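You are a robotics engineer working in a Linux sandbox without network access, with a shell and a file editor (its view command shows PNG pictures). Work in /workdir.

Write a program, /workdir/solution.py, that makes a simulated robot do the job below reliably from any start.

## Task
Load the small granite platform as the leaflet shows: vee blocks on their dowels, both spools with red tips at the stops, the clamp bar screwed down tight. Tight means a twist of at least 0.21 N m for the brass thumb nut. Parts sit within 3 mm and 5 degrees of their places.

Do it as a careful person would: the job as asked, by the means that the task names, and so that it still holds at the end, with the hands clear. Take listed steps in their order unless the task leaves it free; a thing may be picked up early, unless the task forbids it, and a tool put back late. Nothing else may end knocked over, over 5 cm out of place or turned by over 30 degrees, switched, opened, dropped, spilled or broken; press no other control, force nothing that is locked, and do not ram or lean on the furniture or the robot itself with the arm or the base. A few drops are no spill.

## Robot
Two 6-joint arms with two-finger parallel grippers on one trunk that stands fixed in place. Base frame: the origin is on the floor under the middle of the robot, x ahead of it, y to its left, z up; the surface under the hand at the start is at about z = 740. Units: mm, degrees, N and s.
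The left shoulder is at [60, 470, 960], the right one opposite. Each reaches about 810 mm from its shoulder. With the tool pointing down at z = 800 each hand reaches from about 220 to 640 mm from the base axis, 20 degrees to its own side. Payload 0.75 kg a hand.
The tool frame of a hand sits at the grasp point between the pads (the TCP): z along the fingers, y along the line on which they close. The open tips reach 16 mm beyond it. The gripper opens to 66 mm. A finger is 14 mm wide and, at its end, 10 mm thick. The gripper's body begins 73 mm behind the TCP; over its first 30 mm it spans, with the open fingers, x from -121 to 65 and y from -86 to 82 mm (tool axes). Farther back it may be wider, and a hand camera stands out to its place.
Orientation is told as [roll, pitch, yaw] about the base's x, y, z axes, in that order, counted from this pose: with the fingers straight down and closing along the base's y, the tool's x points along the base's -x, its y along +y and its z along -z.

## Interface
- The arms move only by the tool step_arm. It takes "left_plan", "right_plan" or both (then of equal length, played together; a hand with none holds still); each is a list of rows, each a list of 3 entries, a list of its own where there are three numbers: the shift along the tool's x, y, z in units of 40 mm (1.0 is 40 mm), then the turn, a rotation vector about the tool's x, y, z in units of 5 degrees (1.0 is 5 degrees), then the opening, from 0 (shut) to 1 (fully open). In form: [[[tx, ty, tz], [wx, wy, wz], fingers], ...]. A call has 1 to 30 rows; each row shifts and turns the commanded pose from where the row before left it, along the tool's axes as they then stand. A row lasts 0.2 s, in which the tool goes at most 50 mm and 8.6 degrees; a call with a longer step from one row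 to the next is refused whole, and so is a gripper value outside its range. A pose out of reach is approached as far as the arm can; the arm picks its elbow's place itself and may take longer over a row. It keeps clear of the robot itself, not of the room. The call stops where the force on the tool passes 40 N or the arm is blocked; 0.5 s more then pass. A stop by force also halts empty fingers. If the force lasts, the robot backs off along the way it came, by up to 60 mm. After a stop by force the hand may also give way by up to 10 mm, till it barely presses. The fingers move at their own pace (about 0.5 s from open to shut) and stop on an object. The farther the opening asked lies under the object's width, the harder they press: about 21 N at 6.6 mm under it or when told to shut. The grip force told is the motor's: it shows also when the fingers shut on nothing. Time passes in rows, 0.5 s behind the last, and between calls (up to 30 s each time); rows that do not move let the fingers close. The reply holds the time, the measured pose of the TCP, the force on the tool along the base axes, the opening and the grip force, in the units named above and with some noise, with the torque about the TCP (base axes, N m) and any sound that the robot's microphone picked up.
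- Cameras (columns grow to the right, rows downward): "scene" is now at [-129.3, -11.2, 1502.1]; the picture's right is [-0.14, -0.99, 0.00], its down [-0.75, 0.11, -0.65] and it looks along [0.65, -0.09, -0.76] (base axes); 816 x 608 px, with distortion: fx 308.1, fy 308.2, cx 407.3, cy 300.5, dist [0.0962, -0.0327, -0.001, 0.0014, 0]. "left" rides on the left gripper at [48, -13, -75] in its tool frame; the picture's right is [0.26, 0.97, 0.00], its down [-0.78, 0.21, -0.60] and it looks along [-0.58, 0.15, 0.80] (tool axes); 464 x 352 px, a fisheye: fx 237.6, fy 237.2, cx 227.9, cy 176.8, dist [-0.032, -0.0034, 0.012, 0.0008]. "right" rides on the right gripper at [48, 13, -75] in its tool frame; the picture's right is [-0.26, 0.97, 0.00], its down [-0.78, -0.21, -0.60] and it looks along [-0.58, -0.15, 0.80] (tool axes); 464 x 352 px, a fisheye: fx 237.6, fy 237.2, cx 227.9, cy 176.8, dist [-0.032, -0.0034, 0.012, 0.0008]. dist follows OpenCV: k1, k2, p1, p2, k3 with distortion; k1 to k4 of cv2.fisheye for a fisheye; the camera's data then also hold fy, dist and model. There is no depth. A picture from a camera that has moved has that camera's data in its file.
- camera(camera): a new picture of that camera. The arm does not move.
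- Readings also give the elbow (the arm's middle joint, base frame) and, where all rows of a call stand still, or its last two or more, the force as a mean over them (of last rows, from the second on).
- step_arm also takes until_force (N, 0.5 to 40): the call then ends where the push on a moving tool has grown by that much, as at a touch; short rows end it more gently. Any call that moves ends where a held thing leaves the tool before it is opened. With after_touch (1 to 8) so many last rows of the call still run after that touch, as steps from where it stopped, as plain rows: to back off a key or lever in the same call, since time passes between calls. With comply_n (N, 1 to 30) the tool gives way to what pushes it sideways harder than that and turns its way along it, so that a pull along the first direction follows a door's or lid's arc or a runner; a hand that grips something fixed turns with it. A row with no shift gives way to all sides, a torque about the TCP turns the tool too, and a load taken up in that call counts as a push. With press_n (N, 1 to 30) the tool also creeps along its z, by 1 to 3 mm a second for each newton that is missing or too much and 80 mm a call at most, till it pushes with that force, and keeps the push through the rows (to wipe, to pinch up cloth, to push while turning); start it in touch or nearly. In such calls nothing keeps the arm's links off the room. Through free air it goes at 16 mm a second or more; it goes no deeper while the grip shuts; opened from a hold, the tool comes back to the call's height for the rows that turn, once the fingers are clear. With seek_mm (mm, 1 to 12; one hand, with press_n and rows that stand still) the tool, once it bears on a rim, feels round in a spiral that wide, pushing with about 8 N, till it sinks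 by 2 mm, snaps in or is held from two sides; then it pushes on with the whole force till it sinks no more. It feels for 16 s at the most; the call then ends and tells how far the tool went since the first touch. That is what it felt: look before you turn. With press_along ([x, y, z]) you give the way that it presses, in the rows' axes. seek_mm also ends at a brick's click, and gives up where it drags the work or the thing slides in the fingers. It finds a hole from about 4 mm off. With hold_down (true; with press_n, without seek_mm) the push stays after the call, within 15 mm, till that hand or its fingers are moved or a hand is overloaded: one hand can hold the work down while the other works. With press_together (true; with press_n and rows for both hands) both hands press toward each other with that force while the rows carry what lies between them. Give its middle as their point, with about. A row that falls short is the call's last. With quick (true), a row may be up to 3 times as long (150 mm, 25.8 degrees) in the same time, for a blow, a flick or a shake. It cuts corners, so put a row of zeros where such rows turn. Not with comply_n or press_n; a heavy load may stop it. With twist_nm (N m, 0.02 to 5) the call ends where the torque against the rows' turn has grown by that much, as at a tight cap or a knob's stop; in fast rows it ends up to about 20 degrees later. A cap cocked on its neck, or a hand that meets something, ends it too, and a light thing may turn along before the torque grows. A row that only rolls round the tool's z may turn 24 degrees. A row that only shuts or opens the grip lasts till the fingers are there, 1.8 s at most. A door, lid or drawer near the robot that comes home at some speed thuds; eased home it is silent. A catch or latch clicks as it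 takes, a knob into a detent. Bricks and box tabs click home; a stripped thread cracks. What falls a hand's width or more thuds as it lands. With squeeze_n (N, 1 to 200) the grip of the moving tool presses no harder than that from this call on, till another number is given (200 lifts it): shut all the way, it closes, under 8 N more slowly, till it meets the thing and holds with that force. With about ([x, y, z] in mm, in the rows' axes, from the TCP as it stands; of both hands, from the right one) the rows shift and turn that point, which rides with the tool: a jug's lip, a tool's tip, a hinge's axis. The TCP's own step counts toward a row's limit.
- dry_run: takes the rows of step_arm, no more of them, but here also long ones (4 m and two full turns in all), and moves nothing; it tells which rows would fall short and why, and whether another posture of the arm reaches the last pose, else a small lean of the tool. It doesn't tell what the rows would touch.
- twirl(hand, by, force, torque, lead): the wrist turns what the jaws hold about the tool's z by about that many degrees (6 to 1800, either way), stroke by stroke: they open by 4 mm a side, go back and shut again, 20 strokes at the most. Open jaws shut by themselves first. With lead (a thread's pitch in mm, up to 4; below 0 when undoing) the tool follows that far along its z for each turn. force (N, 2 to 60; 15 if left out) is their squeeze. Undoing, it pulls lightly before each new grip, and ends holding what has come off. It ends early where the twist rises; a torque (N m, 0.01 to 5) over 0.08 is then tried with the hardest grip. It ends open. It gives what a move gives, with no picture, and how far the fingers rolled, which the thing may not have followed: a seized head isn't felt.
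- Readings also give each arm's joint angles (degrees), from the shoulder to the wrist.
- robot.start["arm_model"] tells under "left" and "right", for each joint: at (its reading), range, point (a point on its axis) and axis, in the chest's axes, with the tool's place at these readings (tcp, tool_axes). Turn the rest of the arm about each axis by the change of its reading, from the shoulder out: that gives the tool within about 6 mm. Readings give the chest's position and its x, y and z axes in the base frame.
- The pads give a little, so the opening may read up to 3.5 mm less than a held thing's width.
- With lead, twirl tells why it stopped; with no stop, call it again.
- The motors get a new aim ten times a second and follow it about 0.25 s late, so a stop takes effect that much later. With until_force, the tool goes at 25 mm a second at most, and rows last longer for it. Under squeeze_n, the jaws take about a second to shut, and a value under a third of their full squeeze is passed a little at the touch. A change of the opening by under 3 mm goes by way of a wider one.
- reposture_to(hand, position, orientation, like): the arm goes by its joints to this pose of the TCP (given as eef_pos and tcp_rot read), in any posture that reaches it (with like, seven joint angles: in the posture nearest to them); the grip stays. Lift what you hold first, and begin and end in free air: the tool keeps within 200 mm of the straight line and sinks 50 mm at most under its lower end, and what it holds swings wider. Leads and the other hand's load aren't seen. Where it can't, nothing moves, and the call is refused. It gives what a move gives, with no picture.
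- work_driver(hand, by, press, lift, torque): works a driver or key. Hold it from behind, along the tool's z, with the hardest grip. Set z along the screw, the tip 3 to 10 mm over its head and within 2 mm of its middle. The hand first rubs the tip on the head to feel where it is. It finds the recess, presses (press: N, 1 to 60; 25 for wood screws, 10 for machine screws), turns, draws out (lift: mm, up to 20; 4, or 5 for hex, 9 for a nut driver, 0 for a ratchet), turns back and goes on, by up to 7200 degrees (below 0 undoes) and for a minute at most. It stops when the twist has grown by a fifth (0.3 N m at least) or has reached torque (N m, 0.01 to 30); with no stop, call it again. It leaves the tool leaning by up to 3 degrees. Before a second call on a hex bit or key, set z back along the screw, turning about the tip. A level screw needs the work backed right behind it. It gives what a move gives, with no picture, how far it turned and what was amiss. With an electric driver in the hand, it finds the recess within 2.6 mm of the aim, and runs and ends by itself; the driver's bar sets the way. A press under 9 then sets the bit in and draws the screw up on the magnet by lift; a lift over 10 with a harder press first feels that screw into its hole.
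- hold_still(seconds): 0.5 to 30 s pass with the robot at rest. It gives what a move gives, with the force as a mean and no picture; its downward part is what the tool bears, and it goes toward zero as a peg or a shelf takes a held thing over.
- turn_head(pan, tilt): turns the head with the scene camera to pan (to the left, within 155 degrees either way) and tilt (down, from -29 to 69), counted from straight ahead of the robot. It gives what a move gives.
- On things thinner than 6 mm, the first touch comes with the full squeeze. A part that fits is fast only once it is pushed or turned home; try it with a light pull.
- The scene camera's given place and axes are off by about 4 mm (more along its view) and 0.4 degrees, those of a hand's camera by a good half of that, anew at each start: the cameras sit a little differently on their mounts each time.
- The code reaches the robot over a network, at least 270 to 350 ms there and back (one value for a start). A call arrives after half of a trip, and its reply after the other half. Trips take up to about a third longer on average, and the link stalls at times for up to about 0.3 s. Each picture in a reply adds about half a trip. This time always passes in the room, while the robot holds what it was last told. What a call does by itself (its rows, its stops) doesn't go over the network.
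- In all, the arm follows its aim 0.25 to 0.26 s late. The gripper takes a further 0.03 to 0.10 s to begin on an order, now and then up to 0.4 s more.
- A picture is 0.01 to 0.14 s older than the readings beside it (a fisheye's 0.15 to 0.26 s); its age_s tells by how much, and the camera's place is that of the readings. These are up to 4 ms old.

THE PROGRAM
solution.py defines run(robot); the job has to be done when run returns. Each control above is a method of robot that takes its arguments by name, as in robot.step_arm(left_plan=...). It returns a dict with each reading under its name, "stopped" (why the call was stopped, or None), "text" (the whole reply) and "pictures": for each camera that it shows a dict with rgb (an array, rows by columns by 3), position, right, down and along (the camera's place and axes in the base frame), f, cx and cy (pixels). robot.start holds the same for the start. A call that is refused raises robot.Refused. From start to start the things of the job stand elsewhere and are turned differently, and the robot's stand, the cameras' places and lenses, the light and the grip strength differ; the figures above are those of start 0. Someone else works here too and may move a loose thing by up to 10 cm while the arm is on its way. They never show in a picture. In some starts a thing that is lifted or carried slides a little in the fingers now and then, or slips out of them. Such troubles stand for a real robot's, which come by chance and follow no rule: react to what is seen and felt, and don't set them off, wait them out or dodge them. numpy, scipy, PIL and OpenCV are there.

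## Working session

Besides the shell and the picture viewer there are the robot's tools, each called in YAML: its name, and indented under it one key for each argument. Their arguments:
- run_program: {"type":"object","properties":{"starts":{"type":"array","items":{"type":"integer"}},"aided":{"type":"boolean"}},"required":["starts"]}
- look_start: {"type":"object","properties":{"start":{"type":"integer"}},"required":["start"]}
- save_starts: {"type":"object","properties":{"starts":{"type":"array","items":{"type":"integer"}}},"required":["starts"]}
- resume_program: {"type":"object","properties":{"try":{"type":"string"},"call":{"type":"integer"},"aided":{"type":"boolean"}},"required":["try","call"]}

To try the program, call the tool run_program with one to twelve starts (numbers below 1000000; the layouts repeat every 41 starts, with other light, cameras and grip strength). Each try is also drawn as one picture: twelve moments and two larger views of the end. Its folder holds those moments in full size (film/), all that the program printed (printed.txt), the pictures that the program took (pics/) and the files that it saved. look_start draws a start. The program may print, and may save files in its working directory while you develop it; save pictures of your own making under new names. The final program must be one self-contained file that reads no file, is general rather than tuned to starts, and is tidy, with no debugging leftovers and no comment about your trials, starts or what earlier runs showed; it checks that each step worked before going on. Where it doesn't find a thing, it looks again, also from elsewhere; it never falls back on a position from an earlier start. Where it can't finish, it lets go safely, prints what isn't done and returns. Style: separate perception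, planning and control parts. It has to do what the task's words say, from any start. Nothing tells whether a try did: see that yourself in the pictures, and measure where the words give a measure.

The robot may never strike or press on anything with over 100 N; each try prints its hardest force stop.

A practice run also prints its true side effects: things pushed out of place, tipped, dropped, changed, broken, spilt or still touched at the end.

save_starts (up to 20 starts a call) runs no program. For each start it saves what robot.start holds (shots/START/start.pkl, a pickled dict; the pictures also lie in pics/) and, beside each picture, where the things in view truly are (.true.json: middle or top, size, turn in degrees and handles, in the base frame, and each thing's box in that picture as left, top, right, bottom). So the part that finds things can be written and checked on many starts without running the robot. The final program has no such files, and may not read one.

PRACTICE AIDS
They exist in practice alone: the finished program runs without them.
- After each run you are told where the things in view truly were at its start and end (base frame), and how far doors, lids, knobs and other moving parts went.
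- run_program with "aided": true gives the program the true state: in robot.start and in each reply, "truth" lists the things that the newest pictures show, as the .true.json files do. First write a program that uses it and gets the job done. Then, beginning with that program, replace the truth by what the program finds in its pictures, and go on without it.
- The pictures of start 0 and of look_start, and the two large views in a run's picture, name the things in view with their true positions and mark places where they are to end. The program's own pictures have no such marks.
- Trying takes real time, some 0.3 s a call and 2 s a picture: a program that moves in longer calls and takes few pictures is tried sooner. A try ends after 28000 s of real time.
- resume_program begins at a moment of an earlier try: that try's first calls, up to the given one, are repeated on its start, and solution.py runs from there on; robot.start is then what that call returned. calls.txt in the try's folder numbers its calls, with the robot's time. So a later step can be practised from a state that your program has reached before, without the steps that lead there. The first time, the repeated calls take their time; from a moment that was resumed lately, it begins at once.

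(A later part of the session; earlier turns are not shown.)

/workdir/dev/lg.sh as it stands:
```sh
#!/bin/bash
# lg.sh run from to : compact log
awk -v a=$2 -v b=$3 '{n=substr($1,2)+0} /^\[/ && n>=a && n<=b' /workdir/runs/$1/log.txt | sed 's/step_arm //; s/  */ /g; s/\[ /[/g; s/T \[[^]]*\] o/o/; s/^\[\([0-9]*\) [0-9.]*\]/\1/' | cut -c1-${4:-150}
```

run_program:
  starts: [24,22,50,42,69,66,41,54,51,62,70,71]
  aided: true

```text
start 24: the program did not end by itself; ended at 1960 s after 835 calls; force stops 0; side effects: none; picture: runs/029_start24/film.png
truly, at the start (base frame, mm): blue vee block middle [406.0, 268.0, 755.0], turned -108.0 degrees; blue vee block middle [404.0, 93.0, 755.0], turned -110.0 degrees; blue vee block middle [550.0, 367.0, 755.0], turned 1.0 degrees; blue vee block middle [476.0, 185.0, 755.0], turned -29.0 degrees; red-tipped spool middle [402.0, -2.0, 803.0], turned -99.0 degrees; red-tipped spool middle [390.0, -71.0, 803.0], turned -99.0 degrees; orange clamp bar middle [444.0, -342.0, 747.0], turned -90.0 degrees; brass thumb nut middle [487.0, -13.0, 748.0], turned -61.0 degrees; brass thumb nut middle [536.0, -237.0, 748.0], turned -18.0 degrees; twin spool pallet middle [396.0, -37.0, 757.0], turned -99.0 degrees
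truly, at the end (base frame, mm): blue vee block middle [557.0, -78.0, 823.0], turned 90.0 degrees; blue vee block middle [633.0, -2.0, 823.0], turned -90.0 degrees; blue vee block middle [557.0, -2.0, 823.0], turned 90.0 degrees; blue vee block middle [633.0, -78.0, 823.0], turned -90.0 degrees; red-tipped spool middle [596.0, -2.0, 840.0], turned -90.0 degrees; red-tipped spool middle [596.0, -78.0, 840.0], turned -90.0 degrees; orange clamp bar middle [595.0, -39.0, 859.0], turned -90.0 degrees; brass thumb nut middle [595.0, 48.0, 875.0], turned -146.0 degrees; brass thumb nut middle [595.0, -128.0, 875.0], turned -115.0 degrees; new element middle [475.0, 730.0, 771.0], turned -90.0 degrees
setback: a pose is out of the right hand's reach
[144 382.9] filled far left vee block
[211 545.9] filled far right vee block
[240 604.5] filled near left vee block
[290 699.8] filled near right vee block
[341 841.5] filled left spool
[394 979.4] filled right spool
[431 1061.2] filled clamp bar
[463 1117.6] filled left thumb nut
[579 1393.1] snug left thumb nut
[605 1445.5] filled right thumb nut
[702 1713.9] snug right thumb nut
[763 1823.4] WRING left tilt 45 span 6 grip 28.4 W-2(0.32) W+0(0.18) W-1(0.43) W+0(0.26) S+0(0.21) S-1(0.23) S-1(0.26) S+0(0.25) W-1(0.40) yaw -146.0
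[769 1834.1] tight left thumb nut
[829 1940.3] WRING right tilt 30 span 6 grip 27.8 S-10(0.23) S-21(0.34) S+0(0.55) S+0(0.49) W+0(0.12) W+0(0.44) W+0(0.27) W+0(0.21) S+0(0.44) yaw -115.0
[831 1944.7] tight right thumb nut
WATCHDOG
    self._bootstrap_inner()
    self.run()
    self.function(*self.args, **self.kwargs)
  File "solution.py", line 2640, in _bite
    print(''.join(_traceback.format_stack(f)[-6:]), flush=True)

  File "solution.py", line 2543, in _truthful
    r=_call2(self,name,**a);t=r.get('truth')
  File "solution.py", line 2497, in _counted
    r=_call(self,name,**a)
  File "solution.py", line 1550, in call
    reply = getattr(self.robot, name)(**arguments)

start 22: the program ran to its end; ended at 1789 s after 852 calls; force stops 1, the hardest at 40 N; side effects: none; picture: runs/029_start22/film.png
truly, at the start (base frame, mm): blue vee block middle [392.0, 429.0, 755.0], turned -128.0 degrees; blue vee block middle [388.0, 271.0, 755.0], turned -83.0 degrees; blue vee block middle [585.0, 283.0, 755.0], turned 123.0 degrees; blue vee block middle [445.0, 216.0, 755.0], turned -98.0 degrees; red-tipped spool middle [399.0, 12.0, 803.0], turned -54.0 degrees; red-tipped spool middle [440.0, -45.0, 803.0], turned -54.0 degrees; orange clamp bar middle [517.0, -182.0, 747.0], turned 24.0 degrees; brass thumb nut middle [513.0, -352.0, 748.0], turned 147.0 degrees; brass thumb nut middle [373.0, -191.0, 748.0], turned 68.0 degrees; twin spool pallet middle [420.0, -17.0, 757.0], turned -54.0 degrees
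truly, at the end (base frame, mm): blue vee block middle [633.0, 22.0, 823.0], turned 90.0 degrees; blue vee block middle [633.0, 98.0, 823.0], turned -90.0 degrees; blue vee block middle [557.0, 98.0, 823.0], turned 90.0 degrees; blue vee block middle [557.0, 22.0, 823.0], turned -90.0 degrees; red-tipped spool middle [596.0, 98.0, 841.0], turned -90.0 degrees; red-tipped spool middle [595.0, 22.0, 840.0], turned -90.0 degrees; orange clamp bar middle [595.0, 60.0, 859.0], turned -90.0 degrees; brass thumb nut middle [595.0, -28.0, 875.0], turned 150.0 degrees; brass thumb nut middle [595.0, 148.0, 875.0], turned 134.0 degrees
[47 109.4] filled far left vee block
[80 204.1] filled far right vee block
[113 260.9] filled near left vee block
[141 311.8] filled near right vee block
[195 438.7] filled left spool
[249 573.3] filled right spool
[329 725.5] filled clamp bar
[380 824.2] filled left thumb nut
[472 1058.3] snug left thumb nut
[510 1119.7] filled right thumb nut
[686 1484.5] snug right thumb nut
[746 1587.3] WRING left tilt 40 span 6 grip 31.9 W+0(0.41) W+0(0.37) W+0(0.41) W+0(0.37) S+0(0.43) S-1(0.39) S+0(0.40) S+0(0.40) W+0(0.41) yaw 134.0
[748 1591.3] tight left thumb nut
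[812 1707.2] WRING right tilt 45 span 5 grip 31.7 S-4(0.19)! S-14(0.30) S-3(0.51) S+0(0.21) W-1(0.13) W+0(0.10) W+0(0.18) W+0(0.12) S-13(0.39) yaw 150.0
[818 1717.9] tight right thumb nut
[849 1779.2] WRING left tilt 40 span 6 grip 32.0 W+0(0.50) W+0(0.41) S-1(0.41) S+0(0.42) yaw 134.0
The platform is loaded and both nuts are tight.
real 2994 cpu 239

start 50: the program ran to its end; ended at 1758 s after 800 calls; force stops 0; side effects: none; picture: runs/029_start50/film.png
truly, at the start (base frame, mm): blue vee block middle [493.0, 352.0, 755.0], turned 73.0 degrees; blue vee block middle [398.0, 241.0, 755.0], turned 46.0 degrees; blue vee block middle [444.0, 477.0, 755.0], turned 137.0 degrees; blue vee block middle [614.0, 312.0, 755.0], turned 86.0 degrees; red-tipped spool middle [398.0, 151.0, 803.0], turned -76.0 degrees; red-tipped spool middle [415.0, 83.0, 803.0], turned -76.0 degrees; orange clamp bar middle [465.0, -287.0, 747.0], turned -102.0 degrees; brass thumb nut middle [435.0, -38.0, 748.0], turned 43.0 degrees; brass thumb nut middle [618.0, -330.0, 748.0], turned 118.0 degrees; twin spool pallet middle [406.0, 117.0, 757.0], turned -76.0 degrees
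truly, at the end (base frame, mm): blue vee block middle [633.0, 22.0, 823.0], turned 90.0 degrees; blue vee block middle [557.0, 22.0, 823.0], turned 90.0 degrees; blue vee block middle [633.0, 98.0, 823.0], turned 90.0 degrees; blue vee block middle [557.0, 98.0, 823.0], turned 90.0 degrees; red-tipped spool middle [596.0, 22.0, 840.0], turned 90.0 degrees; red-tipped spool middle [596.0, 98.0, 841.0], turned -90.0 degrees; orange clamp bar middle [596.0, 61.0, 859.0], turned 90.0 degrees; brass thumb nut middle [595.0, 148.0, 875.0], turned 25.0 degrees; brass thumb nut middle [595.0, -28.0, 875.0], turned 81.0 degrees; twin spool pallet middle [406.0, 117.0, 757.0], turned -75.0 degrees
[46 110.1] filled far left vee block
[76 195.1] filled far right vee block
[104 242.1] filled near left vee block
[134 307.0] filled near right vee block
[191 448.7] filled left spool
setback: the left hand stopped: stopped in row 8 (left hand): the held thing left the tool; the commanded pose is now the measured one
[234 552.2] filled right spool
[301 706.6] filled clamp bar
[326 745.2] filled left thumb nut
[411 986.9] snug left thumb nut
[447 1055.0] filled right thumb nut
[639 1461.7] snug right thumb nut
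[699 1570.4] WRING left tilt 30 span 6 grip 30.7 W-2(0.34) W-1(0.53) W+0(0.20) W+0(0.52) S+0(0.66) S+0(0.66) S-1(0.63) S+0(0.67) W+0(0.16) yaw 26.0
[701 1574.6] tight left thumb nut
[761 1674.4] WRING right tilt 45 span 5 grip 32.0 S-9(0.34) S+0(0.35) S+0(0.36) S+0(0.34) W+0(0.39) W+0(0.30) W+0(0.34) W+0(0.26) S+0(0.35) yaw 81.0
[767 1684.8] tight right thumb nut
[797 1748.1] WRING left tilt 30 span 6 grip 31.3 W+0(0.32) W+0(0.65) S-1(0.58) S+0(0.55) yaw 25.0
The platform is loaded and both nuts are tight.
real 2897 cpu 224

start 42: the program ran to its end; ended at 1911 s after 859 calls; force stops 0; side effects: none; picture: runs/029_start42/film.png
truly, at the start (base frame, mm): blue vee block middle [371.0, 287.0, 755.0], turned 112.0 degrees; blue vee block middle [489.0, 155.0, 755.0], turned -44.0 degrees; blue vee block middle [670.0, 377.0, 755.0], turned -108.0 degrees; blue vee block middle [692.0, 226.0, 755.0], turned 153.0 degrees; red-tipped spool middle [388.0, 51.0, 803.0], turned -77.0 degrees; red-tipped spool middle [403.0, -17.0, 803.0], turned -77.0 degrees; orange clamp bar middle [505.0, -259.0, 747.0], turned 160.0 degrees; brass thumb nut middle [423.0, -421.0, 748.0], turned -14.0 degrees; brass thumb nut middle [487.0, -56.0, 748.0], turned 103.0 degrees; twin spool pallet middle [395.0, 17.0, 757.0], turned -77.0 degrees
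truly, at the end (base frame, mm): blue vee block middle [633.0, -2.0, 823.0], turned -90.0 degrees; blue vee block middle [633.0, -78.0, 823.0], turned -90.0 degrees; blue vee block middle [557.0, -2.0, 823.0], turned -90.0 degrees; blue vee block middle [557.0, -78.0, 823.0], turned 90.0 degrees; red-tipped spool middle [596.0, -78.0, 841.0], turned 90.0 degrees; red-tipped spool middle [594.0, -2.0, 841.0], turned -90.0 degrees; orange clamp bar middle [595.0, -39.0, 859.0], turned -90.0 degrees; brass thumb nut middle [595.0, 48.0, 875.0], turned -99.0 degrees; brass thumb nut middle [595.0, -128.0, 875.0], turned 95.0 degrees; new element middle [475.0, 730.0, 771.0], turned -90.0 degrees
[71 159.4] filled far left vee block
[122 268.9] filled far right vee block
[154 349.8] filled near left vee block
setback: the vee block is not where it was
[199 450.3] filled near right vee block
[255 594.5] filled left spool
[314 755.5] filled right spool
[353 838.6] filled clamp bar
setback: the nut has not caught on its stud
[406 988.3] filled left thumb nut
[539 1289.8] snug left thumb nut
[568 1342.1] filled right thumb nut
[693 1606.5] snug right thumb nut
[755 1716.4] WRING left tilt 45 span 6 grip 20.0 W-2(0.31) W+0(0.30) W+0(0.07) W+0(0.37) S+0(0.33) S+0(0.38) S-1(0.34) S+0(0.30) W+0(0.16) yaw -99.0
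[761 1725.7] tight left thumb nut
[821 1829.9] WRING right tilt 40 span 6 grip 20.1 S-17(0.42) S-1(0.43) S+0(0.44) S+0(0.38) W+0(0.26) W+0(0.39) W+0(0.09) W+0(0.38) S+0(0.41) yaw 94.0
[823 1834.4] tight right thumb nut
[856 1900.3] WRING left tilt 45 span 6 grip 19.9 W+0(0.28) W-1(0.31) S+0(0.33) S+0(0.36) yaw -99.0
The platform is loaded and both nuts are tight.
real 3272 cpu 329

start 69: the program did not end by itself; ended at 1945 s after 795 calls; force stops 0; side effects: pf nut0 is still touched; picture: runs/029_start69/film.png
truly, at the start (base frame, mm): blue vee block middle [510.0, 365.0, 755.0], turned 91.0 degrees; blue vee block middle [435.0, 99.0, 755.0], turned 31.0 degrees; blue vee block middle [682.0, 340.0, 755.0], turned 70.0 degrees; blue vee block middle [523.0, 256.0, 755.0], turned -122.0 degrees; red-tipped spool middle [461.0, -26.0, 803.0], turned -102.0 degrees; red-tipped spool middle [446.0, -94.0, 803.0], turned -102.0 degrees; orange clamp bar middle [538.0, -377.0, 747.0], turned -66.0 degrees; brass thumb nut middle [555.0, -236.0, 748.0], turned 62.0 degrees; brass thumb nut middle [338.0, -231.0, 748.0], turned -51.0 degrees; twin spool pallet middle [453.0, -60.0, 757.0], turned -102.0 degrees
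truly, at the end (base frame, mm): blue vee block middle [557.0, -78.0, 823.0], turned -90.0 degrees; blue vee block middle [633.0, -2.0, 823.0], turned 90.0 degrees; blue vee block middle [557.0, -2.0, 823.0], turned 90.0 degrees; blue vee block middle [633.0, -78.0, 823.0], turned -90.0 degrees; red-tipped spool middle [595.0, -2.0, 841.0], turned -90.0 degrees; red-tipped spool middle [596.0, -78.0, 841.0], turned 90.0 degrees; orange clamp bar middle [595.0, -40.0, 859.0], turned 90.0 degrees; brass thumb nut middle [595.0, -128.0, 875.0], turned -12.0 degrees; brass thumb nut middle [595.0, 48.0, 875.0], turned 173.0 degrees; twin spool pallet middle [453.0, -60.0, 757.0], turned -102.0 degrees; leaflet middle [820.0, -125.0, 873.0], turned -86.0 degrees; new element middle [475.0, 730.0, 771.0], turned -90.0 degrees
setback: the vee block is not in the fingers
[79 199.9] filled far left vee block
[138 363.3] filled far right vee block
[167 432.3] filled near left vee block
[220 524.7] filled near right vee block
[281 687.8] filled left spool
[333 833.6] filled right spool
[373 918.8] filled clamp bar
setback: the nut has not caught on its stud
[419 1034.1] filled left thumb nut
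[526 1330.8] snug left thumb nut
[564 1433.1] filled right thumb nut
[672 1708.0] snug right thumb nut
[734 1830.7] WRING left tilt 45 span 6 grip 21.4 W+0(0.42) W+0(0.37) W+0(0.22) W+0(0.35) S-3(0.19) S+0(0.39) S+0(0.38) S+0(0.44) W+0(0.16) yaw 173.0
[736 1834.8] tight left thumb nut
WATCHDOG
    self._bootstrap_inner()
    self.run()
    self.function(*self.args, **self.kwargs)
  File "solution.py", line 2640, in _bite
    print(''.join(_traceback.format_stack(f)[-6:]), flush=True)

  File "solution.py", line 2543, in _truthful
    r=_call2(self,name,**a);t=r.get('truth')
  File "solution.py", line 2497, in _counted
    r=_call(self,name,**a)
  File "solution.py", line 1550, in call
    reply = getattr(self.robot, name)(**arguments)

start 66: the program did not end by itself; ended at 1901 s after 795 calls; force stops 0; side effects: pf nut1 is still touched; picture: runs/029_start66/film.png
truly, at the start (base frame, mm): blue vee block middle [395.0, 434.0, 755.0], turned -60.0 degrees; blue vee block middle [387.0, 244.0, 755.0], turned -114.0 degrees; blue vee block middle [541.0, 419.0, 755.0], turned 67.0 degrees; blue vee block middle [566.0, 277.0, 755.0], turned -15.0 degrees; red-tipped spool middle [429.0, 117.0, 803.0], turned -86.0 degrees; red-tipped spool middle [434.0, 47.0, 803.0], turned -86.0 degrees; orange clamp bar middle [409.0, -189.0, 747.0], turned -101.0 degrees; brass thumb nut middle [452.0, -356.0, 748.0], turned -112.0 degrees; brass thumb nut middle [581.0, -218.0, 748.0], turned -119.0 degrees; twin spool pallet middle [431.0, 82.0, 757.0], turned -86.0 degrees
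truly, at the end (base frame, mm): blue vee block middle [557.0, 98.0, 823.0], turned 90.0 degrees; blue vee block middle [633.0, 22.0, 823.0], turned -90.0 degrees; blue vee block middle [633.0, 98.0, 823.0], turned 90.0 degrees; blue vee block middle [557.0, 22.0, 823.0], turned 90.0 degrees; red-tipped spool middle [596.0, 98.0, 841.0], turned -90.0 degrees; red-tipped spool middle [596.0, 22.0, 841.0], turned -90.0 degrees; orange clamp bar middle [595.0, 60.0, 859.0], turned -90.0 degrees; brass thumb nut middle [595.0, 148.0, 875.0], turned 107.0 degrees; brass thumb nut middle [595.0, -28.0, 876.0], turned 12.0 degrees; leaflet middle [799.0, -50.0, 873.0], turned -98.0 degrees; twin spool pallet middle [431.0, 82.0, 757.0], turned -86.0 degrees
[51 117.6] filled far left vee block
[108 238.0] filled far right vee block
setback: the vee block is not where it was
[156 325.1] filled near left vee block
setback: the vee block is not in the fingers
setback: the vee block is not where it was
setback: the vee block is not where it was
[251 635.4] filled near right vee block
setback: the left hand stopped: stopped in row 6 (left hand): the held thing left the tool; the commanded pose is now the measured one
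[324 825.2] filled left spool
[376 965.7] filled right spool
[435 1078.4] filled clamp bar
setback: the right hand stopped: stopped in row 9 (right hand): the held thing left the tool; the commanded pose is now the measured one
[515 1241.2] filled left thumb nut
[641 1517.5] snug left thumb nut
[672 1575.0] filled right thumb nut
WATCHDOG
    self._bootstrap_inner()
    self.run()
    self.function(*self.args, **self.kwargs)
  File "solution.py", line 2640, in _bite
    print(''.join(_traceback.format_stack(f)[-6:]), flush=True)

  File "solution.py", line 2543, in _truthful
    r=_call2(self,name,**a);t=r.get('truth')
  File "solution.py", line 2497, in _counted
    r=_call(self,name,**a)
  File "solution.py", line 1550, in call
    reply = getattr(self.robot, name)(**arguments)

start 41: the program ran to its end; ended at 688 s after 294 calls; force stops 3, the hardest at 46 N; side effects: none; picture: runs/029_start41/film.png
truly, at the start (base frame, mm): blue vee block middle [349.0, 316.0, 755.0], turned 57.0 degrees; blue vee block middle [305.0, 144.0, 755.0], turned 158.0 degrees; blue vee block middle [477.0, 176.0, 755.0], turned -23.0 degrees; blue vee block middle [378.0, 89.0, 755.0], turned 134.0 degrees; red-tipped spool middle [347.0, -19.0, 803.0], turned -115.0 degrees; red-tipped spool middle [318.0, -83.0, 803.0], turned -115.0 degrees; orange clamp bar middle [418.0, -339.0, 747.0], turned 81.0 degrees; brass thumb nut middle [282.0, -447.0, 748.0], turned 137.0 degrees; brass thumb nut middle [534.0, -240.0, 748.0], turned 51.0 degrees; twin spool pallet middle [332.0, -51.0, 757.0], turned -115.0 degrees
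truly, at the end (base frame, mm): blue vee block middle [533.0, -78.0, 823.0], turned 90.0 degrees; blue vee block middle [533.0, -2.0, 823.0], turned 90.0 degrees; blue vee block middle [457.0, -2.0, 823.0], turned 90.0 degrees; blue vee block middle [457.0, -78.0, 823.0], turned 90.0 degrees; red-tipped spool middle [496.0, -2.0, 841.0], turned -90.0 degrees; red-tipped spool middle [348.0, -274.0, 790.0], turned -151.0 degrees; orange clamp bar middle [418.0, -339.0, 747.0], turned 81.0 degrees; brass thumb nut middle [282.0, -447.0, 748.0], turned 137.0 degrees; brass thumb nut middle [534.0, -240.0, 748.0], turned 51.0 degrees; twin spool pallet middle [304.0, -192.0, 757.0], turned -98.0 degrees; new element middle [375.0, 730.0, 771.0], turned -90.0 degrees
[44 107.7] filled far left vee block
setback: the vee block is not where it was
[105 246.0] filled far right vee block
[135 310.4] filled near left vee block
[184 402.0] filled near right vee block
[235 532.3] filled left spool
setback: the spool is not in the fingers
setback: the right hand stopped: stopped in row 6 (right hand): the force on the tool passed its limit at 40 N (the readings are from after the stop); the commanded pose is now the measured one
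setback: the right hand stopped: stopped in row 7 (right hand): the force on the tool passed its limit at 46 N (the readings are from after the stop); the commanded pose is now the measured one
setback: the spool is not where it was
setback: the spool is not where it was
setback: the spool is not where it was
setback: the spool is not where it was
not done: the right spool is not in place; the clamp bar is not in place; the left thumb nut is not in place; the right thumb nut is not in place
real 1262 cpu 153

start 54: the program ran to its end; ended at 1614 s after 704 calls; force stops 0; side effects: none; picture: runs/029_start54/film.png
truly, at the start (base frame, mm): blue vee block middle [399.0, 402.0, 755.0], turned -42.0 degrees; blue vee block middle [331.0, 227.0, 755.0], turned -9.0 degrees; blue vee block middle [593.0, 192.0, 755.0], turned 104.0 degrees; blue vee block middle [494.0, 235.0, 755.0], turned 46.0 degrees; red-tipped spool middle [379.0, 64.0, 803.0], turned -88.0 degrees; red-tipped spool middle [382.0, -6.0, 803.0], turned -88.0 degrees; orange clamp bar middle [471.0, -288.0, 747.0], turned -104.0 degrees; brass thumb nut middle [428.0, -130.0, 748.0], turned -40.0 degrees; brass thumb nut middle [382.0, -202.0, 748.0], turned 174.0 degrees; twin spool pallet middle [381.0, 29.0, 757.0], turned -88.0 degrees
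truly, at the end (base frame, mm): blue vee block middle [583.0, 48.0, 823.0], turned 90.0 degrees; blue vee block middle [583.0, -28.0, 823.0], turned 90.0 degrees; blue vee block middle [507.0, -28.0, 823.0], turned 90.0 degrees; blue vee block middle [507.0, 48.0, 823.0], turned 90.0 degrees; red-tipped spool middle [546.0, 48.0, 841.0], turned -90.0 degrees; red-tipped spool middle [546.0, -28.0, 840.0], turned 90.0 degrees; orange clamp bar middle [545.0, 10.0, 859.0], turned -90.0 degrees; brass thumb nut middle [545.0, -78.0, 875.0], turned -23.0 degrees; brass thumb nut middle [545.0, 98.0, 875.0], turned 180.0 degrees; new element middle [425.0, 780.0, 771.0], turned -90.0 degrees
[49 130.6] filled far left vee block
setback: the vee block is not where it was
[87 261.3] filled far right vee block
[117 310.0] filled near left vee block
[148 372.8] filled near right vee block
[204 507.9] filled left spool
[254 640.8] filled right spool
[290 723.3] filled clamp bar
[346 830.1] filled left thumb nut
[431 1049.0] snug left thumb nut
[465 1108.9] filled right thumb nut
[536 1311.5] snug right thumb nut
[603 1426.1] WRING left tilt 30 span 6 grip 23.8 W+0(0.34) W-1(0.43) W+0(0.12) W+0(0.41) S-1(0.45) S+0(0.44) S-1(0.47) S+0(0.47) W+0(0.10) yaw -179.0
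[605 1430.3] tight left thumb nut
[667 1535.0] WRING right tilt 30 span 6 grip 23.7 S-5(0.38) S-1(0.40) S+0(0.49) S-1(0.44) W+0(0.06) W+0(0.39) W+0(0.12) W+0(0.30) S+0(0.46) yaw -23.0
[669 1539.7] tight right thumb nut
[701 1604.7] WRING left tilt 30 span 6 grip 24.0 W+0(0.15) W+0(0.44) S-1(0.46) S+0(0.45) yaw 180.0
The platform is loaded and both nuts are tight.
real 2778 cpu 278

start 51: the program ran to its end; ended at 1553 s after 711 calls; force stops 0; side effects: none; picture: runs/029_start51/film.png
truly, at the start (base frame, mm): blue vee block middle [332.0, 280.0, 755.0], turned 42.0 degrees; blue vee block middle [415.0, 309.0, 755.0], turned 88.0 degrees; blue vee block middle [375.0, 432.0, 755.0], turned -12.0 degrees; blue vee block middle [473.0, 316.0, 755.0], turned -54.0 degrees; red-tipped spool middle [341.0, 127.0, 803.0], turned -75.0 degrees; red-tipped spool middle [358.0, 59.0, 803.0], turned -75.0 degrees; orange clamp bar middle [337.0, -136.0, 747.0], turned -66.0 degrees; brass thumb nut middle [444.0, -84.0, 748.0], turned 175.0 degrees; brass thumb nut middle [592.0, -127.0, 748.0], turned -23.0 degrees; twin spool pallet middle [350.0, 93.0, 757.0], turned -75.0 degrees
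truly, at the end (base frame, mm): blue vee block middle [507.0, 148.0, 823.0], turned 90.0 degrees; blue vee block middle [507.0, 72.0, 823.0], turned -90.0 degrees; blue vee block middle [583.0, 72.0, 823.0], turned -90.0 degrees; blue vee block middle [583.0, 148.0, 823.0], turned 90.0 degrees; red-tipped spool middle [546.0, 148.0, 840.0], turned -90.0 degrees; red-tipped spool middle [546.0, 72.0, 840.0], turned -90.0 degrees; orange clamp bar middle [546.0, 110.0, 859.0], turned -90.0 degrees; brass thumb nut middle [545.0, 198.0, 875.0], turned -72.0 degrees; brass thumb nut middle [545.0, 22.0, 875.0], turned -62.0 degrees; twin spool pallet middle [350.0, 93.0, 757.0], turned -75.0 degrees
[50 108.4] filled far left vee block
[81 166.8] filled far right vee block
[106 210.5] filled near left vee block
[135 267.9] filled near right vee block
[190 405.9] filled left spool
[244 536.9] filled right spool
[283 606.1] filled clamp bar
[349 737.3] filled left thumb nut
[391 880.7] snug left thumb nut
[417 928.1] filled right thumb nut
[523 1197.5] snug right thumb nut
setback: the left hand does not get to its place
[606 1347.4] WRING left tilt 40 span 6 grip 32.9 S-22(0.41) S+0(0.39) S+0(0.39) S+0(0.36) W+0(0.42) W+0(0.36) W+0(0.45) W+0(0.39) S+0(0.35) yaw -62.0
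[608 1351.7] tight right thumb nut
[674 1465.5] WRING left tilt 0 span 6 grip 33.0 W+0(0.39) W-1(0.44) W+0(0.18) W+0(0.44) S+0(0.00)! S+0(-0.00)! S+0(0.05) S+0(-0.00)! W+0(0.26) yaw -72.0
[676 1471.9] tight left thumb nut
[708 1541.4] WRING left tilt 0 span 6 grip 25.5 W+0(0.39) W+0(0.44) S+0(-0.00)! S+0(-0.00)! yaw -72.0
The platform is loaded and both nuts are tight.
real 2593 cpu 198

start 62: the program did not end by itself; ended at 1662 s after 656 calls; force stops 0; side effects: pf nut0 is still touched; picture: runs/029_start62/film.png
truly, at the start (base frame, mm): blue vee block middle [354.0, 323.0, 755.0], turned 51.0 degrees; blue vee block middle [336.0, 213.0, 755.0], turned 28.0 degrees; blue vee block middle [538.0, 157.0, 755.0], turned -90.0 degrees; blue vee block middle [411.0, 131.0, 755.0], turned -159.0 degrees; red-tipped spool middle [281.0, -30.0, 803.0], turned -84.0 degrees; red-tipped spool middle [288.0, -100.0, 803.0], turned -84.0 degrees; orange clamp bar middle [412.0, -296.0, 747.0], turned -17.0 degrees; brass thumb nut middle [433.0, -446.0, 748.0], turned 164.0 degrees; brass thumb nut middle [266.0, -263.0, 748.0], turned -31.0 degrees; twin spool pallet middle [284.0, -65.0, 757.0], turned -84.0 degrees
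truly, at the end (base frame, mm): blue vee block middle [533.0, -2.0, 823.0], turned 90.0 degrees; blue vee block middle [457.0, -78.0, 823.0], turned 90.0 degrees; blue vee block middle [457.0, -2.0, 823.0], turned -90.0 degrees; blue vee block middle [533.0, -78.0, 823.0], turned 90.0 degrees; red-tipped spool middle [496.0, -2.0, 840.0], turned -90.0 degrees; red-tipped spool middle [496.0, -78.0, 840.0], turned 90.0 degrees; orange clamp bar middle [494.0, -41.0, 859.0], turned -90.0 degrees; brass thumb nut middle [494.0, 49.0, 908.0], turned -5.0 degrees; brass thumb nut middle [266.0, -263.0, 748.0], turned -31.0 degrees; leaflet middle [737.0, -50.0, 873.0], turned -104.0 degrees; twin spool pallet middle [284.0, -65.0, 757.0], turned -84.0 degrees; new element middle [375.0, 730.0, 771.0], turned -90.0 degrees
[71 147.4] filled far left vee block
[130 265.4] filled far right vee block
[161 334.5] filled near left vee block
setback: the vee block does not go on
setback: the vee block does not go on
setback: the left hand stopped: stopped in row 4 (left hand): the held thing left the tool; the commanded pose is now the measured one
setback: the vee block is not where it was
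[502 1283.1] filled near right vee block
[555 1426.2] filled left spool
[610 1571.2] filled right spool
[639 1629.1] filled clamp bar
WATCHDOG
    self._bootstrap_inner()
    self.run()
    self.function(*self.args, **self.kwargs)
  File "solution.py", line 2640, in _bite
    print(''.join(_traceback.format_stack(f)[-6:]), flush=True)

  File "solution.py", line 1061, in measure_held
    fit = fit_from(shift(x, 0, z) @ turned_about(gripped, turn(1, rad(angle)), PAD), [3, 1.5, 3, 3, 8, 6])
  File "solution.py", line 1055, in fit_from
    return max(fits, key=lambda fit: fit.share)
  File "solution.py", line 1053, in <genexpr>
    fits = (Fit(self.picture, kind.shape, mount @ pose, others, mount @ shift(PAD), spread, reaches, 2.5)
  File "solution.py", line 656, in __init__
    points, pixels, normals, inner, outer = outline(picture, shape, self.pose, others, spacing)
  File "solution.py", line 609, in outline
    return points[good], pixels[good], normals[good], inner[good], paint[0][good]
  File "solution.py", line 556, in cast
    return depth, paint

start 70: the program ran to its end; ended at 1495 s after 635 calls; force stops 0; side effects: none; picture: runs/029_start70/film.png
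truly, at the start (base frame, mm): blue vee block middle [333.0, 336.0, 755.0], turned -43.0 degrees; blue vee block middle [407.0, 180.0, 755.0], turned -77.0 degrees; blue vee block middle [461.0, 349.0, 755.0], turned -174.0 degrees; blue vee block middle [560.0, 146.0, 755.0], turned 31.0 degrees; red-tipped spool middle [294.0, 28.0, 803.0], turned -69.0 degrees; red-tipped spool middle [320.0, -37.0, 803.0], turned -69.0 degrees; orange clamp bar middle [380.0, -320.0, 747.0], turned 173.0 degrees; brass thumb nut middle [293.0, -211.0, 748.0], turned 47.0 degrees; brass thumb nut middle [425.0, -220.0, 748.0], turned 92.0 degrees; twin spool pallet middle [307.0, -4.0, 757.0], turned -69.0 degrees
truly, at the end (base frame, mm): blue vee block middle [457.0, -2.0, 823.0], turned -90.0 degrees; blue vee block middle [457.0, -78.0, 823.0], turned -90.0 degrees; blue vee block middle [533.0, -2.0, 823.0], turned 90.0 degrees; blue vee block middle [533.0, -78.0, 823.0], turned 90.0 degrees; red-tipped spool middle [496.0, -78.0, 841.0], turned 90.0 degrees; red-tipped spool middle [496.0, -2.0, 841.0], turned -90.0 degrees; orange clamp bar middle [494.0, -40.0, 859.0], turned 90.0 degrees; brass thumb nut middle [495.0, 48.0, 875.0], turned -85.0 degrees; brass thumb nut middle [495.0, -128.0, 875.0], turned 72.0 degrees; new element middle [375.0, 730.0, 771.0], turned -90.0 degrees
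[46 119.4] filled far left vee block
[80 210.5] filled far right vee block
[107 264.1] filled near left vee block
[141 341.6] filled near right vee block
[196 481.1] filled left spool
[251 626.4] filled right spool
[287 688.6] filled clamp bar
[318 753.3] filled left thumb nut
[387 963.8] snug left thumb nut
[422 1040.0] filled right thumb nut
[465 1183.3] snug right thumb nut
[526 1290.7] WRING left tilt 30 span 6 grip 22.9 W+0(0.29) W+0(0.39) W+0(0.17) W+0(0.49) S+0(0.52) S+0(0.51) S+0(0.49) S+0(0.49) W-1(0.12) yaw -83.0
[528 1295.1] tight left thumb nut
[592 1407.1] WRING right tilt 0 span 6 grip 23.2 S-5(0.14) S+0(0.30) S-1(0.25) S+0(0.24) W+0(0.32) W+0(0.30) W+0(0.29) W+0(0.12) S+0(0.25) yaw 72.0
[598 1419.2] tight right thumb nut
[632 1485.5] WRING left tilt 30 span 6 grip 22.8 W-1(0.12) W+0(0.39) S+0(0.52) S+0(0.47) yaw -85.0
The platform is loaded and both nuts are tight.
real 2563 cpu 253

start 71: the program ran to its end; ended at 1461 s after 666 calls; force stops 0; side effects: none; picture: runs/029_start71/film.png
truly, at the start (base frame, mm): blue vee block middle [367.0, 263.0, 755.0], turned 4.0 degrees; blue vee block middle [272.0, 86.0, 755.0], turned -74.0 degrees; blue vee block middle [295.0, 319.0, 755.0], turned -152.0 degrees; blue vee block middle [366.0, 153.0, 755.0], turned 16.0 degrees; red-tipped spool middle [294.0, -27.0, 803.0], turned -76.0 degrees; red-tipped spool middle [312.0, -95.0, 803.0], turned -76.0 degrees; orange clamp bar middle [336.0, -340.0, 747.0], turned -67.0 degrees; brass thumb nut middle [425.0, -232.0, 748.0], turned 41.0 degrees; brass thumb nut middle [599.0, -285.0, 748.0], turned 172.0 degrees; twin spool pallet middle [303.0, -61.0, 757.0], turned -76.0 degrees
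truly, at the end (base frame, mm): blue vee block middle [533.0, -78.0, 823.0], turned -90.0 degrees; blue vee block middle [457.0, -78.0, 823.0], turned -90.0 degrees; blue vee block middle [457.0, -2.0, 823.0], turned 90.0 degrees; blue vee block middle [533.0, -2.0, 823.0], turned 90.0 degrees; red-tipped spool middle [496.0, -2.0, 841.0], turned 90.0 degrees; red-tipped spool middle [496.0, -78.0, 840.0], turned 90.0 degrees; orange clamp bar middle [494.0, -41.0, 859.0], turned -90.0 degrees; brass thumb nut middle [495.0, 48.0, 875.0], turned -107.0 degrees; brass thumb nut middle [495.0, -128.0, 875.0], turned 68.0 degrees; new element middle [375.0, 730.0, 771.0], turned -90.0 degrees; twin spool pallet middle [303.0, -60.0, 757.0], turned -76.0 degrees
[48 122.0] filled far left vee block
[101 215.4] filled far right vee block
[133 269.1] filled near left vee block
[163 326.9] filled near right vee block
[214 455.7] filled left spool
[268 576.5] filled right spool
[296 631.9] filled clamp bar
[327 686.6] filled left thumb nut
[394 895.7] snug left thumb nut
[426 976.9] filled right thumb nut
[480 1121.6] snug right thumb nut
[541 1222.5] WRING left tilt 30 span 6 grip 33.0 W-9(0.49) W+0(0.40) W+0(0.45) W+0(0.49) S+0(0.48) S-1(0.50) S+0(0.52) S-1(0.49) W+0(0.49) yaw -106.0
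[543 1226.7] tight left thumb nut
setback: the right hand does not get to its place
[630 1385.6] WRING right tilt 0 span 6 grip 32.9 S-4(0.25) S+0(0.30) S-1(0.26) S+0(0.29) W+0(0.37) W+0(0.27) W+0(0.57) W+0(0.43) S+0(0.39) yaw 68.0
[632 1392.2] tight right thumb nut
[663 1451.1] WRING left tilt 30 span 6 grip 32.8 W+0(0.60) W+0(0.46) S-1(0.51) S+0(0.52) yaw -107.0
The platform is loaded and both nuts are tight.
real 2444 cpu 214
```

```bash
cd /workdir; for s in 70 71 51 54 24 22 42; do echo "== $s"; grep "SCREW\|CURVE\|STROKE" runs/029_start$s/log.txt | awk '{l[NR]=$0} END{for(i=1;i<=NR;i++) if (l[i] ~ /SCREW/ || l[i] ~ /STROKE True/ || (l[i] ~ /CURVE/ && (l[i+1] ~ /SCREW/ || l[i+2] ~ /SCREW/))) print l[i]}' | cut -d']' -f2- | cut -c1-330; done
```

```text
== 70
 SCREW left False tilt 30 steps 10 yaw -103.0
 STROKE True -81.0 -81.0
 SCREW right False tilt 0 steps 30 yaw 68.0
 CURVE from 173.0 -12/-12/0.06 -24/-24/0.06 -35/-36/0.03 -48/-48/0.04 -60/-60/0.04 -72/-72/0.05 -83/-83/0.11 -95/-90/0.16 -102/-90/-0.01 -107/-91/0.23 -112/-94/0.31 grip 23.2
 SCREW left True tilt 30 steps 10 yaw -81.0
 STROKE True -81.0 -81.0
 SCREW right True tilt 0 steps 30 yaw 79.0
 STROKE True 79.0 79.0
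 STROKE True 72.0 72.0
== 71
 SCREW left False tilt 30 steps 10 yaw -86.0
 SCREW right False tilt 0 steps 30 yaw 20.0
 CURVE from -67.0 -12/-12/0.01 -24/-24/0.03 -36/-36/0.04 -48/-48/0.05 -60/-60/-0.02 -71/-72/0.08 -83/-84/0.04 -95/-96/0.02 -108/-108/-0.01 -120/-120/0.05 -132/-132/0.03 -144/-144/0.06 -156/-156/-0.02 -167/-167/0.05 -180/-180/0.03 grip 33.5
 CURVE from 114.0 -12/-12/0.05 -23/-24/0.12 -35/-33/0.26 -47/-33/0.22 -53/-36/0.34 grip 33.1
 SCREW left True tilt 30 steps 10 yaw -86.0
 STROKE True -86.0 -94.0
 SCREW right True tilt 0 steps 30 yaw 78.0
 STROKE True 78.0 74.0
 SCREW right True tilt 0 steps 30 yaw 74.0
 STROKE True 74.0 74.0
== 51
 SCREW left False tilt 0 steps 30 yaw -90.0
 CURVE from 29.0 -12/-12/0.00 -24/-24/0.01 -36/-36/0.01 -48/-48/0.06 -60/-61/0.03 -72/-72/0.04 -83/-84/0.17 -95/-94/0.37 -107/-97/0.36 -113/-98/0.12 -119/-98/0.29 grip 32.8
 SCREW left False tilt 40 steps 7 yaw -55.0
 CURVE from 24.0 -12/-12/0.09 -24/-24/0.11 -36/-36/0.13 -42/-42/0.10 grip 33.0
 CURVE from -18.0 -12/-4/0.27 -18/-10/0.32 -23/-14/0.38 -29/-18/0.48 -35/-21/0.53 -41/-21/0.36 grip 33.1
 SCREW left True tilt 0 steps 30 yaw -69.0
 STROKE True -69.0 -70.0
 SCREW left True tilt 40 steps 7 yaw -39.0
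 STROKE True -39.0 -41.0
 SCREW left True tilt 0 steps 30 yaw -69.0
 STROKE True -69.0 -71.0
== 54
 SCREW left False tilt 30 steps 9 yaw -168.0
 CURVE from -108.0 -12/-13/0.14 -24/-24/0.13 -36/-36/0.14 -48/-48/0.13 -54/-55/0.12 grip 24.0
 CURVE from -163.0 -12/-9/0.31 -24/-9/0.10 -30/-9/0.24 grip 23.9
 SCREW right False tilt 35 steps 9 yaw 16.0
 STROKE True 6.0 -17.0
 SCREW left True tilt 30 steps 9 yaw -172.0
 STROKE True -176.0 -176.0
 SCREW right True tilt 30 steps 8 yaw -17.0
 STROKE True -17.0 -16.0
== 24
 SCREW left False tilt 45 steps 6 yaw -122.0
 CURVE from -81.0 -12/-12/0.14 -24/-24/0.16 -36/-35/0.12 grip 28.1
 CURVE from -116.0 -12/-12/0.21 -24/-17/0.26 -30/-17/0.19 -35/-19/0.43 grip 27.9
 SCREW right False tilt 30 steps 7 yaw -117.0
 STROKE True -67.0 -84.0
 SCREW left True tilt 45 steps 6 yaw -135.0
 STROKE True -135.0 -141.0
 STROKE True -146.0 -146.0
 SCREW right True tilt 30 steps 7 yaw -84.0
 STROKE True -84.0 -84.0
== 22
 SCREW left False tilt 45 steps 10 yaw 94.0
 CURVE from -142.0 -12/-12/0.09 -24/-24/0.15 -36/-36/0.14 -49/-48/0.13 -60/-60/0.14 grip 32.2
 CURVE from 158.0 -12/-10/0.25 -23/-19/0.46 -29/-20/0.47 -35/-20/0.33 -42/-20/0.25 grip 31.3
 SCREW right False tilt 45 steps 5 yaw -154.0
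 CURVE from -147.0 -11/-11/0.24 -23/-22/0.42 -29/-26/0.46 grip 31.7
 CURVE from -173.0 -11/-4/0.39 -18/-4/0.30 -24/-4/0.11 grip 32.1
 SCREW left True tilt 40 steps 9 yaw 138.0
 STROKE True 138.0 137.0
 SCREW right True tilt 45 steps 5 yaw -176.0
 STROKE True -176.0 -176.0
 STROKE True 150.0 150.0
== 42
 SCREW left False tilt 45 steps 6 yaw -83.0
 CURVE from -41.0 -12/-11/0.11 -24/-23/0.09 -36/-35/0.15 grip 19.9
 CURVE from -76.0 -12/-6/0.16 -18/-11/0.28 -24/-15/0.35 -30/-18/0.43 -36/-18/0.43 grip 19.9
 SCREW right False tilt 40 steps 9 yaw 103.0
 CURVE from 168.0 -12/-18/0.09 -18/-25/0.09 -24/-30/0.13 -30/-36/0.16 -36/-42/0.20 -41/-48/0.25 -47/-52/0.41 -53/-56/0.41 grip 19.9
 CURVE from 112.0 -12/0/0.02 -18/0/0.29 grip 20.0
 SCREW left True tilt 45 steps 6 yaw -94.0
 STROKE True -96.0 -96.0
 STROKE True -99.0 -99.0
 SCREW right True tilt 40 steps 9 yaw 112.0
 STROKE True 112.0 112.0
```

```bash
cd /workdir; dev/lg.sh 029_start41 235 294 175 | grep -v "stock" | grep -v "TRUE.*\(vee\|nut\|bar\|element\|leaflet\)"
```

```text
235 seat left spool 0.74 165 224 [0.2 -0.1 -0. ] [0.1 -0.3 0. ] [0.1 0.1 0.2] True
235 filled left spool
235 CHECKPOINT step
236 . left 2 [469.8 -2.4 920.6] F [0.5 1. -4.5] o 29.1 0.1 
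237 . left 23 [291.5 430. 1010.8] F [5.7 -2.5 0.4] o 29.1 0.0 
238 . right 14 [298.6 -78.1 909. ] F [-4.5 -6.8 0. ] o 66.2 0.0 
239 found spool 0.71 72 [325.8 -80.7 803. ] [325. -80.9 802.7] [0. -0. 1. 802.8]
239 leg spool right 1 295 None 4.7
240 . right 2 [298.2 -78.1 940.4] F [0.5 0.1 -4.3] o 66.2 0.2 
241 . right 14 [330.7 -110.5 933.7] F [0.2 0.6 2.5] o 66.2 0.0 
242 . right 6 [331.7 -111. 838.9] F [1.9 0.7 2.8] o 66.2 0.0 
243 . right 1 [331.7 -111.3 837.8] F [1.3 0.5 1.6] o 35.0 0.1 
244 pick spool 20 share 0.62 153 [0.8 -2.3 -0.1] [0.3 -0.7 2.3] [0.2 0.3 0.1]
245 . right 3 [326.4 -100.2 819.8] F [-5.4 -4. 3.6] o 35.0 0.1 
246 . right 1 [323.8 -100.6 817.9] F [3.8 1.2 0.1] o 35.0 0.0 
247 pick spool 0 share 0.53 145 [-1.1 1. 0.4] [-0.1 0.5 0.9] [0.1 0.3 0.1]
248 . right 3 [317.8 -88.1 804.4] F [-5.7 -3.6 3. ] o 35.0 0.1 
249 . right 1 [316.1 -87.6 803.7] F [1. 1.2 1.4] o 35.0 0.1 
250 . right 3 [315.1 -87.9 803.3] F [-0.1 0.2 3.5] o 20.9 32.5 
250 TRUE {name: red-tipped spool, centre: [317, -83, 803], yaw: -115, tilt: 0}
250 gripped 20.9 of 22 32.5
251 . right 6 [314.1 -89.1 830.9] F [6. 4.7 -9. ] o 21.7 33.2 
251 TRUE {name: red-tipped spool, centre: [316, -84, 813], yaw: -119, tilt: 0}
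251 TRUE {name: twin spool pallet, centre: [332, -52, 757], yaw: -115, tilt: 0}
252 SETBACK the spool is not in the fingers
253 . right 1 [313.7 -89.3 831.6] F [-0.9 0.2 0.9] o 21.7 33.3 
253 TRUE {name: red-tipped spool, centre: [315, -84, 814], yaw: -119, tilt: 0}
254 . right 10 [313. -89.9 856.9] F [5.1 4.8 -8.3] o 21.1 33.0 
254 TRUE {name: red-tipped spool, centre: [315, -85, 813], yaw: -119, tilt: 0}
254 TRUE {name: twin spool pallet, centre: [331, -53, 757], yaw: -115, tilt: 0}
255 TRUE {name: red-tipped spool, centre: [315, -85, 814], yaw: -119, tilt: 0}
255 risen 25.841623789802725 None
256 . right 19 [336.9 -243.2 890.3] F [0.7 -0.5 -6.8] o 21.1 33.7 
256 TRUE {name: red-tipped spool, centre: [338, -255, 841], yaw: -159, tilt: 1}
256 TRUE {name: twin spool pallet, centre: [304, -192, 757], yaw: -98, tilt: 0}
257 . right 7 [343.2 -235.5 853.3] F [-1.1 2.2 7.1] o 21.8 33.5 stopped in row 6 (right hand): the force on the tool passed its limit at 40 N (the readings are from after the 
257 TRUE {name: red-tipped spool, centre: [344, -250, 824], yaw: -153, tilt: 3}
257 SETBACK the right hand stopped: stopped in row 6 (right hand): the force on the tool passed its limit at 40 N (the readings are from after the stop); the commanded pose is
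258 . right 1 [343.5 -235.6 853.6] F [-1.7 -2.3 -1.9] o 21.4 33.3 
258 TRUE {name: red-tipped spool, centre: [346, -250, 824], yaw: -154, tilt: 2}
259 . right 10 [344.6 -234.6 886. ] F [1.2 0.2 -8.1] o 21.3 33.2 
259 TRUE {name: red-tipped spool, centre: [347, -248, 856], yaw: -153, tilt: 1}
260 TRUE {name: red-tipped spool, centre: [348, -248, 858], yaw: -153, tilt: 1}
260 risen 31.88118516701695 None
261 . right 7 [342.8 -257.8 813.9] F [-1.1 -2.2 -2.3] o 21.5 32.9 stopped in row 7 (right hand): the force on the tool passed its limit at 46 N (the readings are from after th
261 TRUE {name: red-tipped spool, centre: [346, -272, 791], yaw: -150, tilt: 1}
261 SETBACK the right hand stopped: stopped in row 7 (right hand): the force on the tool passed its limit at 46 N (the readings are from after the stop); the commanded pose is
262 . right 1 [342.5 -257.4 814. ] F [-3. -3.5 -3.4] o 21.5 33.0 
262 TRUE {name: red-tipped spool, centre: [346, -271, 791], yaw: -150, tilt: 1}
263 . right 10 [344.9 -255. 850.4] F [-0.1 0.6 -7.4] o 21.5 33.3 
263 TRUE {name: red-tipped spool, centre: [348, -268, 827], yaw: -150, tilt: 2}
264 TRUE {name: red-tipped spool, centre: [349, -268, 827], yaw: -150, tilt: 2}
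264 risen 35.49142655154549 None
265 . right 5 [343.2 -260. 800. ] F [-4.7 2.2 33.7] o 21.5 28.0 
265 TRUE {name: red-tipped spool, centre: [347, -274, 790], yaw: -151, tilt: 1}
266 . right 2 [342.9 -260.9 794.9] F [-0.5 1. 4.4] o 21.4 33.7 stopped in row 2 (right hand): the force on the tool passed its limit at 40 N (the readings are from after the s
266 TRUE {name: red-tipped spool, centre: [346, -275, 790], yaw: -151, tilt: 2}
266 lower 17 38.4 [-0.5 1. 4.4]
267 . right 1 [342.9 -260.8 795. ] F [-1.8 -2.9 -1.8] o 21.4 33.0 
268 . right 1 [343. -260.6 795.2] F [-0.9 -3.1 -0.4] o 35.1 0.1 
268 TRUE {name: red-tipped spool, centre: [347, -274, 790], yaw: -151, tilt: 0}
269 . right 6 [343.6 -247.4 845.8] F [0.9 0. -4.7] o 35.1 0.1 
269 TRUE {name: red-tipped spool, centre: [348, -274, 790], yaw: -151, tilt: 0}
270 . right 13 [289.8 -429.1 1009.6] F [6.5 0.8 0.6] o 35.1 0.0 
271 survey [('spool', [345.0, -270.0, 803.0], 1), ('clamp bar', [425.0, -341.0, 748.0], 1), ('thumb nut', [288.0, -446.0, 749.0], 1), ('thumb nut', [542.0, -241.0, 749.0], 1)]
271 CHECKPOINT step
272 . right 15 [455.2 -52. 933.1] F [-6.2 -7.4 -1. ] o 66.0 0.0 
273 seat far right vee block 1.0 102 102 [0.2 -0.2 0.3] [0.1 -0.4 0.3] [0.5 0.1 0.6] True
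273 seat near right vee block 1.0 120 120 [0. 0. -0.1] [-0.3 -0.2 -0.3] [0.2 0.1 0.5] True
273 seat left spool 0.77 118 154 [-0.6 -0.5 0.8] [0.4 -0.1 0.1] [0.2 0.3 0.4] True
273 CHECKPOINT step
274 . right 10 [299.3 -275.1 905.4] F [4. 5.6 -1.3] o 66.0 0.0 
275 found spool 0.67 10 [395.1 -253.2 784. ] [394.9 -253.5 784.6] [-0. 0.7 0.7 784.6]
275 SETBACK the spool is not where it was
276 . right 6 [290.4 -428.1 1008.6] F [0.9 0.6 -3.5] o 66.0 0.0 
277 survey [('spool', [345.0, -270.0, 803.0], 1), ('clamp bar', [425.0, -341.0, 748.0], 1), ('thumb nut', [542.0, -241.0, 749.0], 1), ('thumb nut', [288.0, -446.0, 749.0], 1)]
277 CHECKPOINT step
278 . right 15 [455.1 -52.6 932.4] F [-7.4 -6.1 -1.2] o 66.0 0.0 
279 seat far right vee block 1.0 102 102 [0.3 -0.3 0.1] [-0. -0.3 0.2] [0.5 0.1 0.5] True
279 seat near right vee block 0.99 120 121 [-0. 0. 0.1] [-0.1 -0.2 -0.2] [0.2 0.1 0.5] True
279 seat left spool 0.75 116 154 [-0.6 -0.5 0.7] [0.6 -0.3 -0. ] [0.2 0.3 0.4] True
279 CHECKPOINT step
280 . right 9 [322.3 -258.5 910. ] F [5. 5. -0.6] o 66.0 0.0 
281 found spool 0.59 32 [392.8 -276.1 784. ] [347.5 -272.8 802.4] [0. 0. 1. 802.5]
281 SETBACK the spool is not where it was
282 . right 7 [290.8 -429.8 1007.9] F [5.7 2.2 1.9] o 66.0 0.0 
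283 survey [('spool', [342.0, -269.0, 803.0], 1), ('clamp bar', [425.0, -341.0, 748.0], 1), ('thumb nut', [542.0, -241.0, 749.0], 1), ('thumb nut', [288.0, -446.0, 749.0], 1)]
283 CHECKPOINT step
284 . right 15 [455.5 -51.6 932.5] F [-6.7 -7.5 -0.4] o 66.0 0.0 
285 seat far right vee block 1.0 102 102 [0.4 -0.3 -0. ] [-0.1 -0.1 0.2] [0.4 0.1 0.5] True
285 seat near right vee block 0.99 119 120 [0. 0. -0.1] [-0.3 -0. -0.3] [0.2 0.1 0.5] True
285 seat left spool 0.76 117 153 [-0.5 -0.4 0.6] [-0.5 -0.2 -0.1] [0.2 0.3 0.4] True
285 CHECKPOINT step
286 . right 10 [319.3 -287.2 906.5] F [5.2 5. -1. ] o 66.0 0.0 
287 found spool 0.52 55 [384.7 -244. 784. ] [349.9 -277.5 802.3] [0. 0. 1. 802.4]
287 SETBACK the spool is not where it was
288 . right 11 [290.9 -428.9 1009.6] F [0.8 0.8 -4.1] o 66.0 0.2 
289 survey [('spool', [345.0, -270.0, 803.0], 1), ('clamp bar', [425.0, -341.0, 748.0], 1), ('thumb nut', [542.0, -241.0, 749.0], 1), ('thumb nut', [288.0, -446.0, 749.0], 1)]
289 CHECKPOINT step
290 . right 15 [455.7 -51.8 931.6] F [-7.8 -8.6 -0.2] o 66.0 0.0 
291 seat far right vee block 1.0 103 103 [0.1 -0.3 0.4] [0. -0.4 0.2] [0.5 0.1 0.5] True
291 seat near right vee block 0.99 119 120 [-0. 0. 0.1] [-0.3 -0.3 -0.3] [0.2 0.1 0.5] True
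291 seat left spool 0.75 119 158 [-0.6 -0.5 0.7] [0.6 -0.2 -0. ] [0.2 0.3 0.4] True
291 CHECKPOINT step
292 . right 9 [315.9 -245.6 907.3] F [5.4 5.3 -0.7] o 66.0 0.0 
293 found spool 0.45 17 [393.9 -289. 784. ] [345.5 -269.2 802.4] [0. -0. 1. 802.5]
293 SETBACK the spool is not where it was
294 . right 8 [288.9 -430. 1008.3] F [5.8 2.3 1.2] o 66.0 0.0 
```

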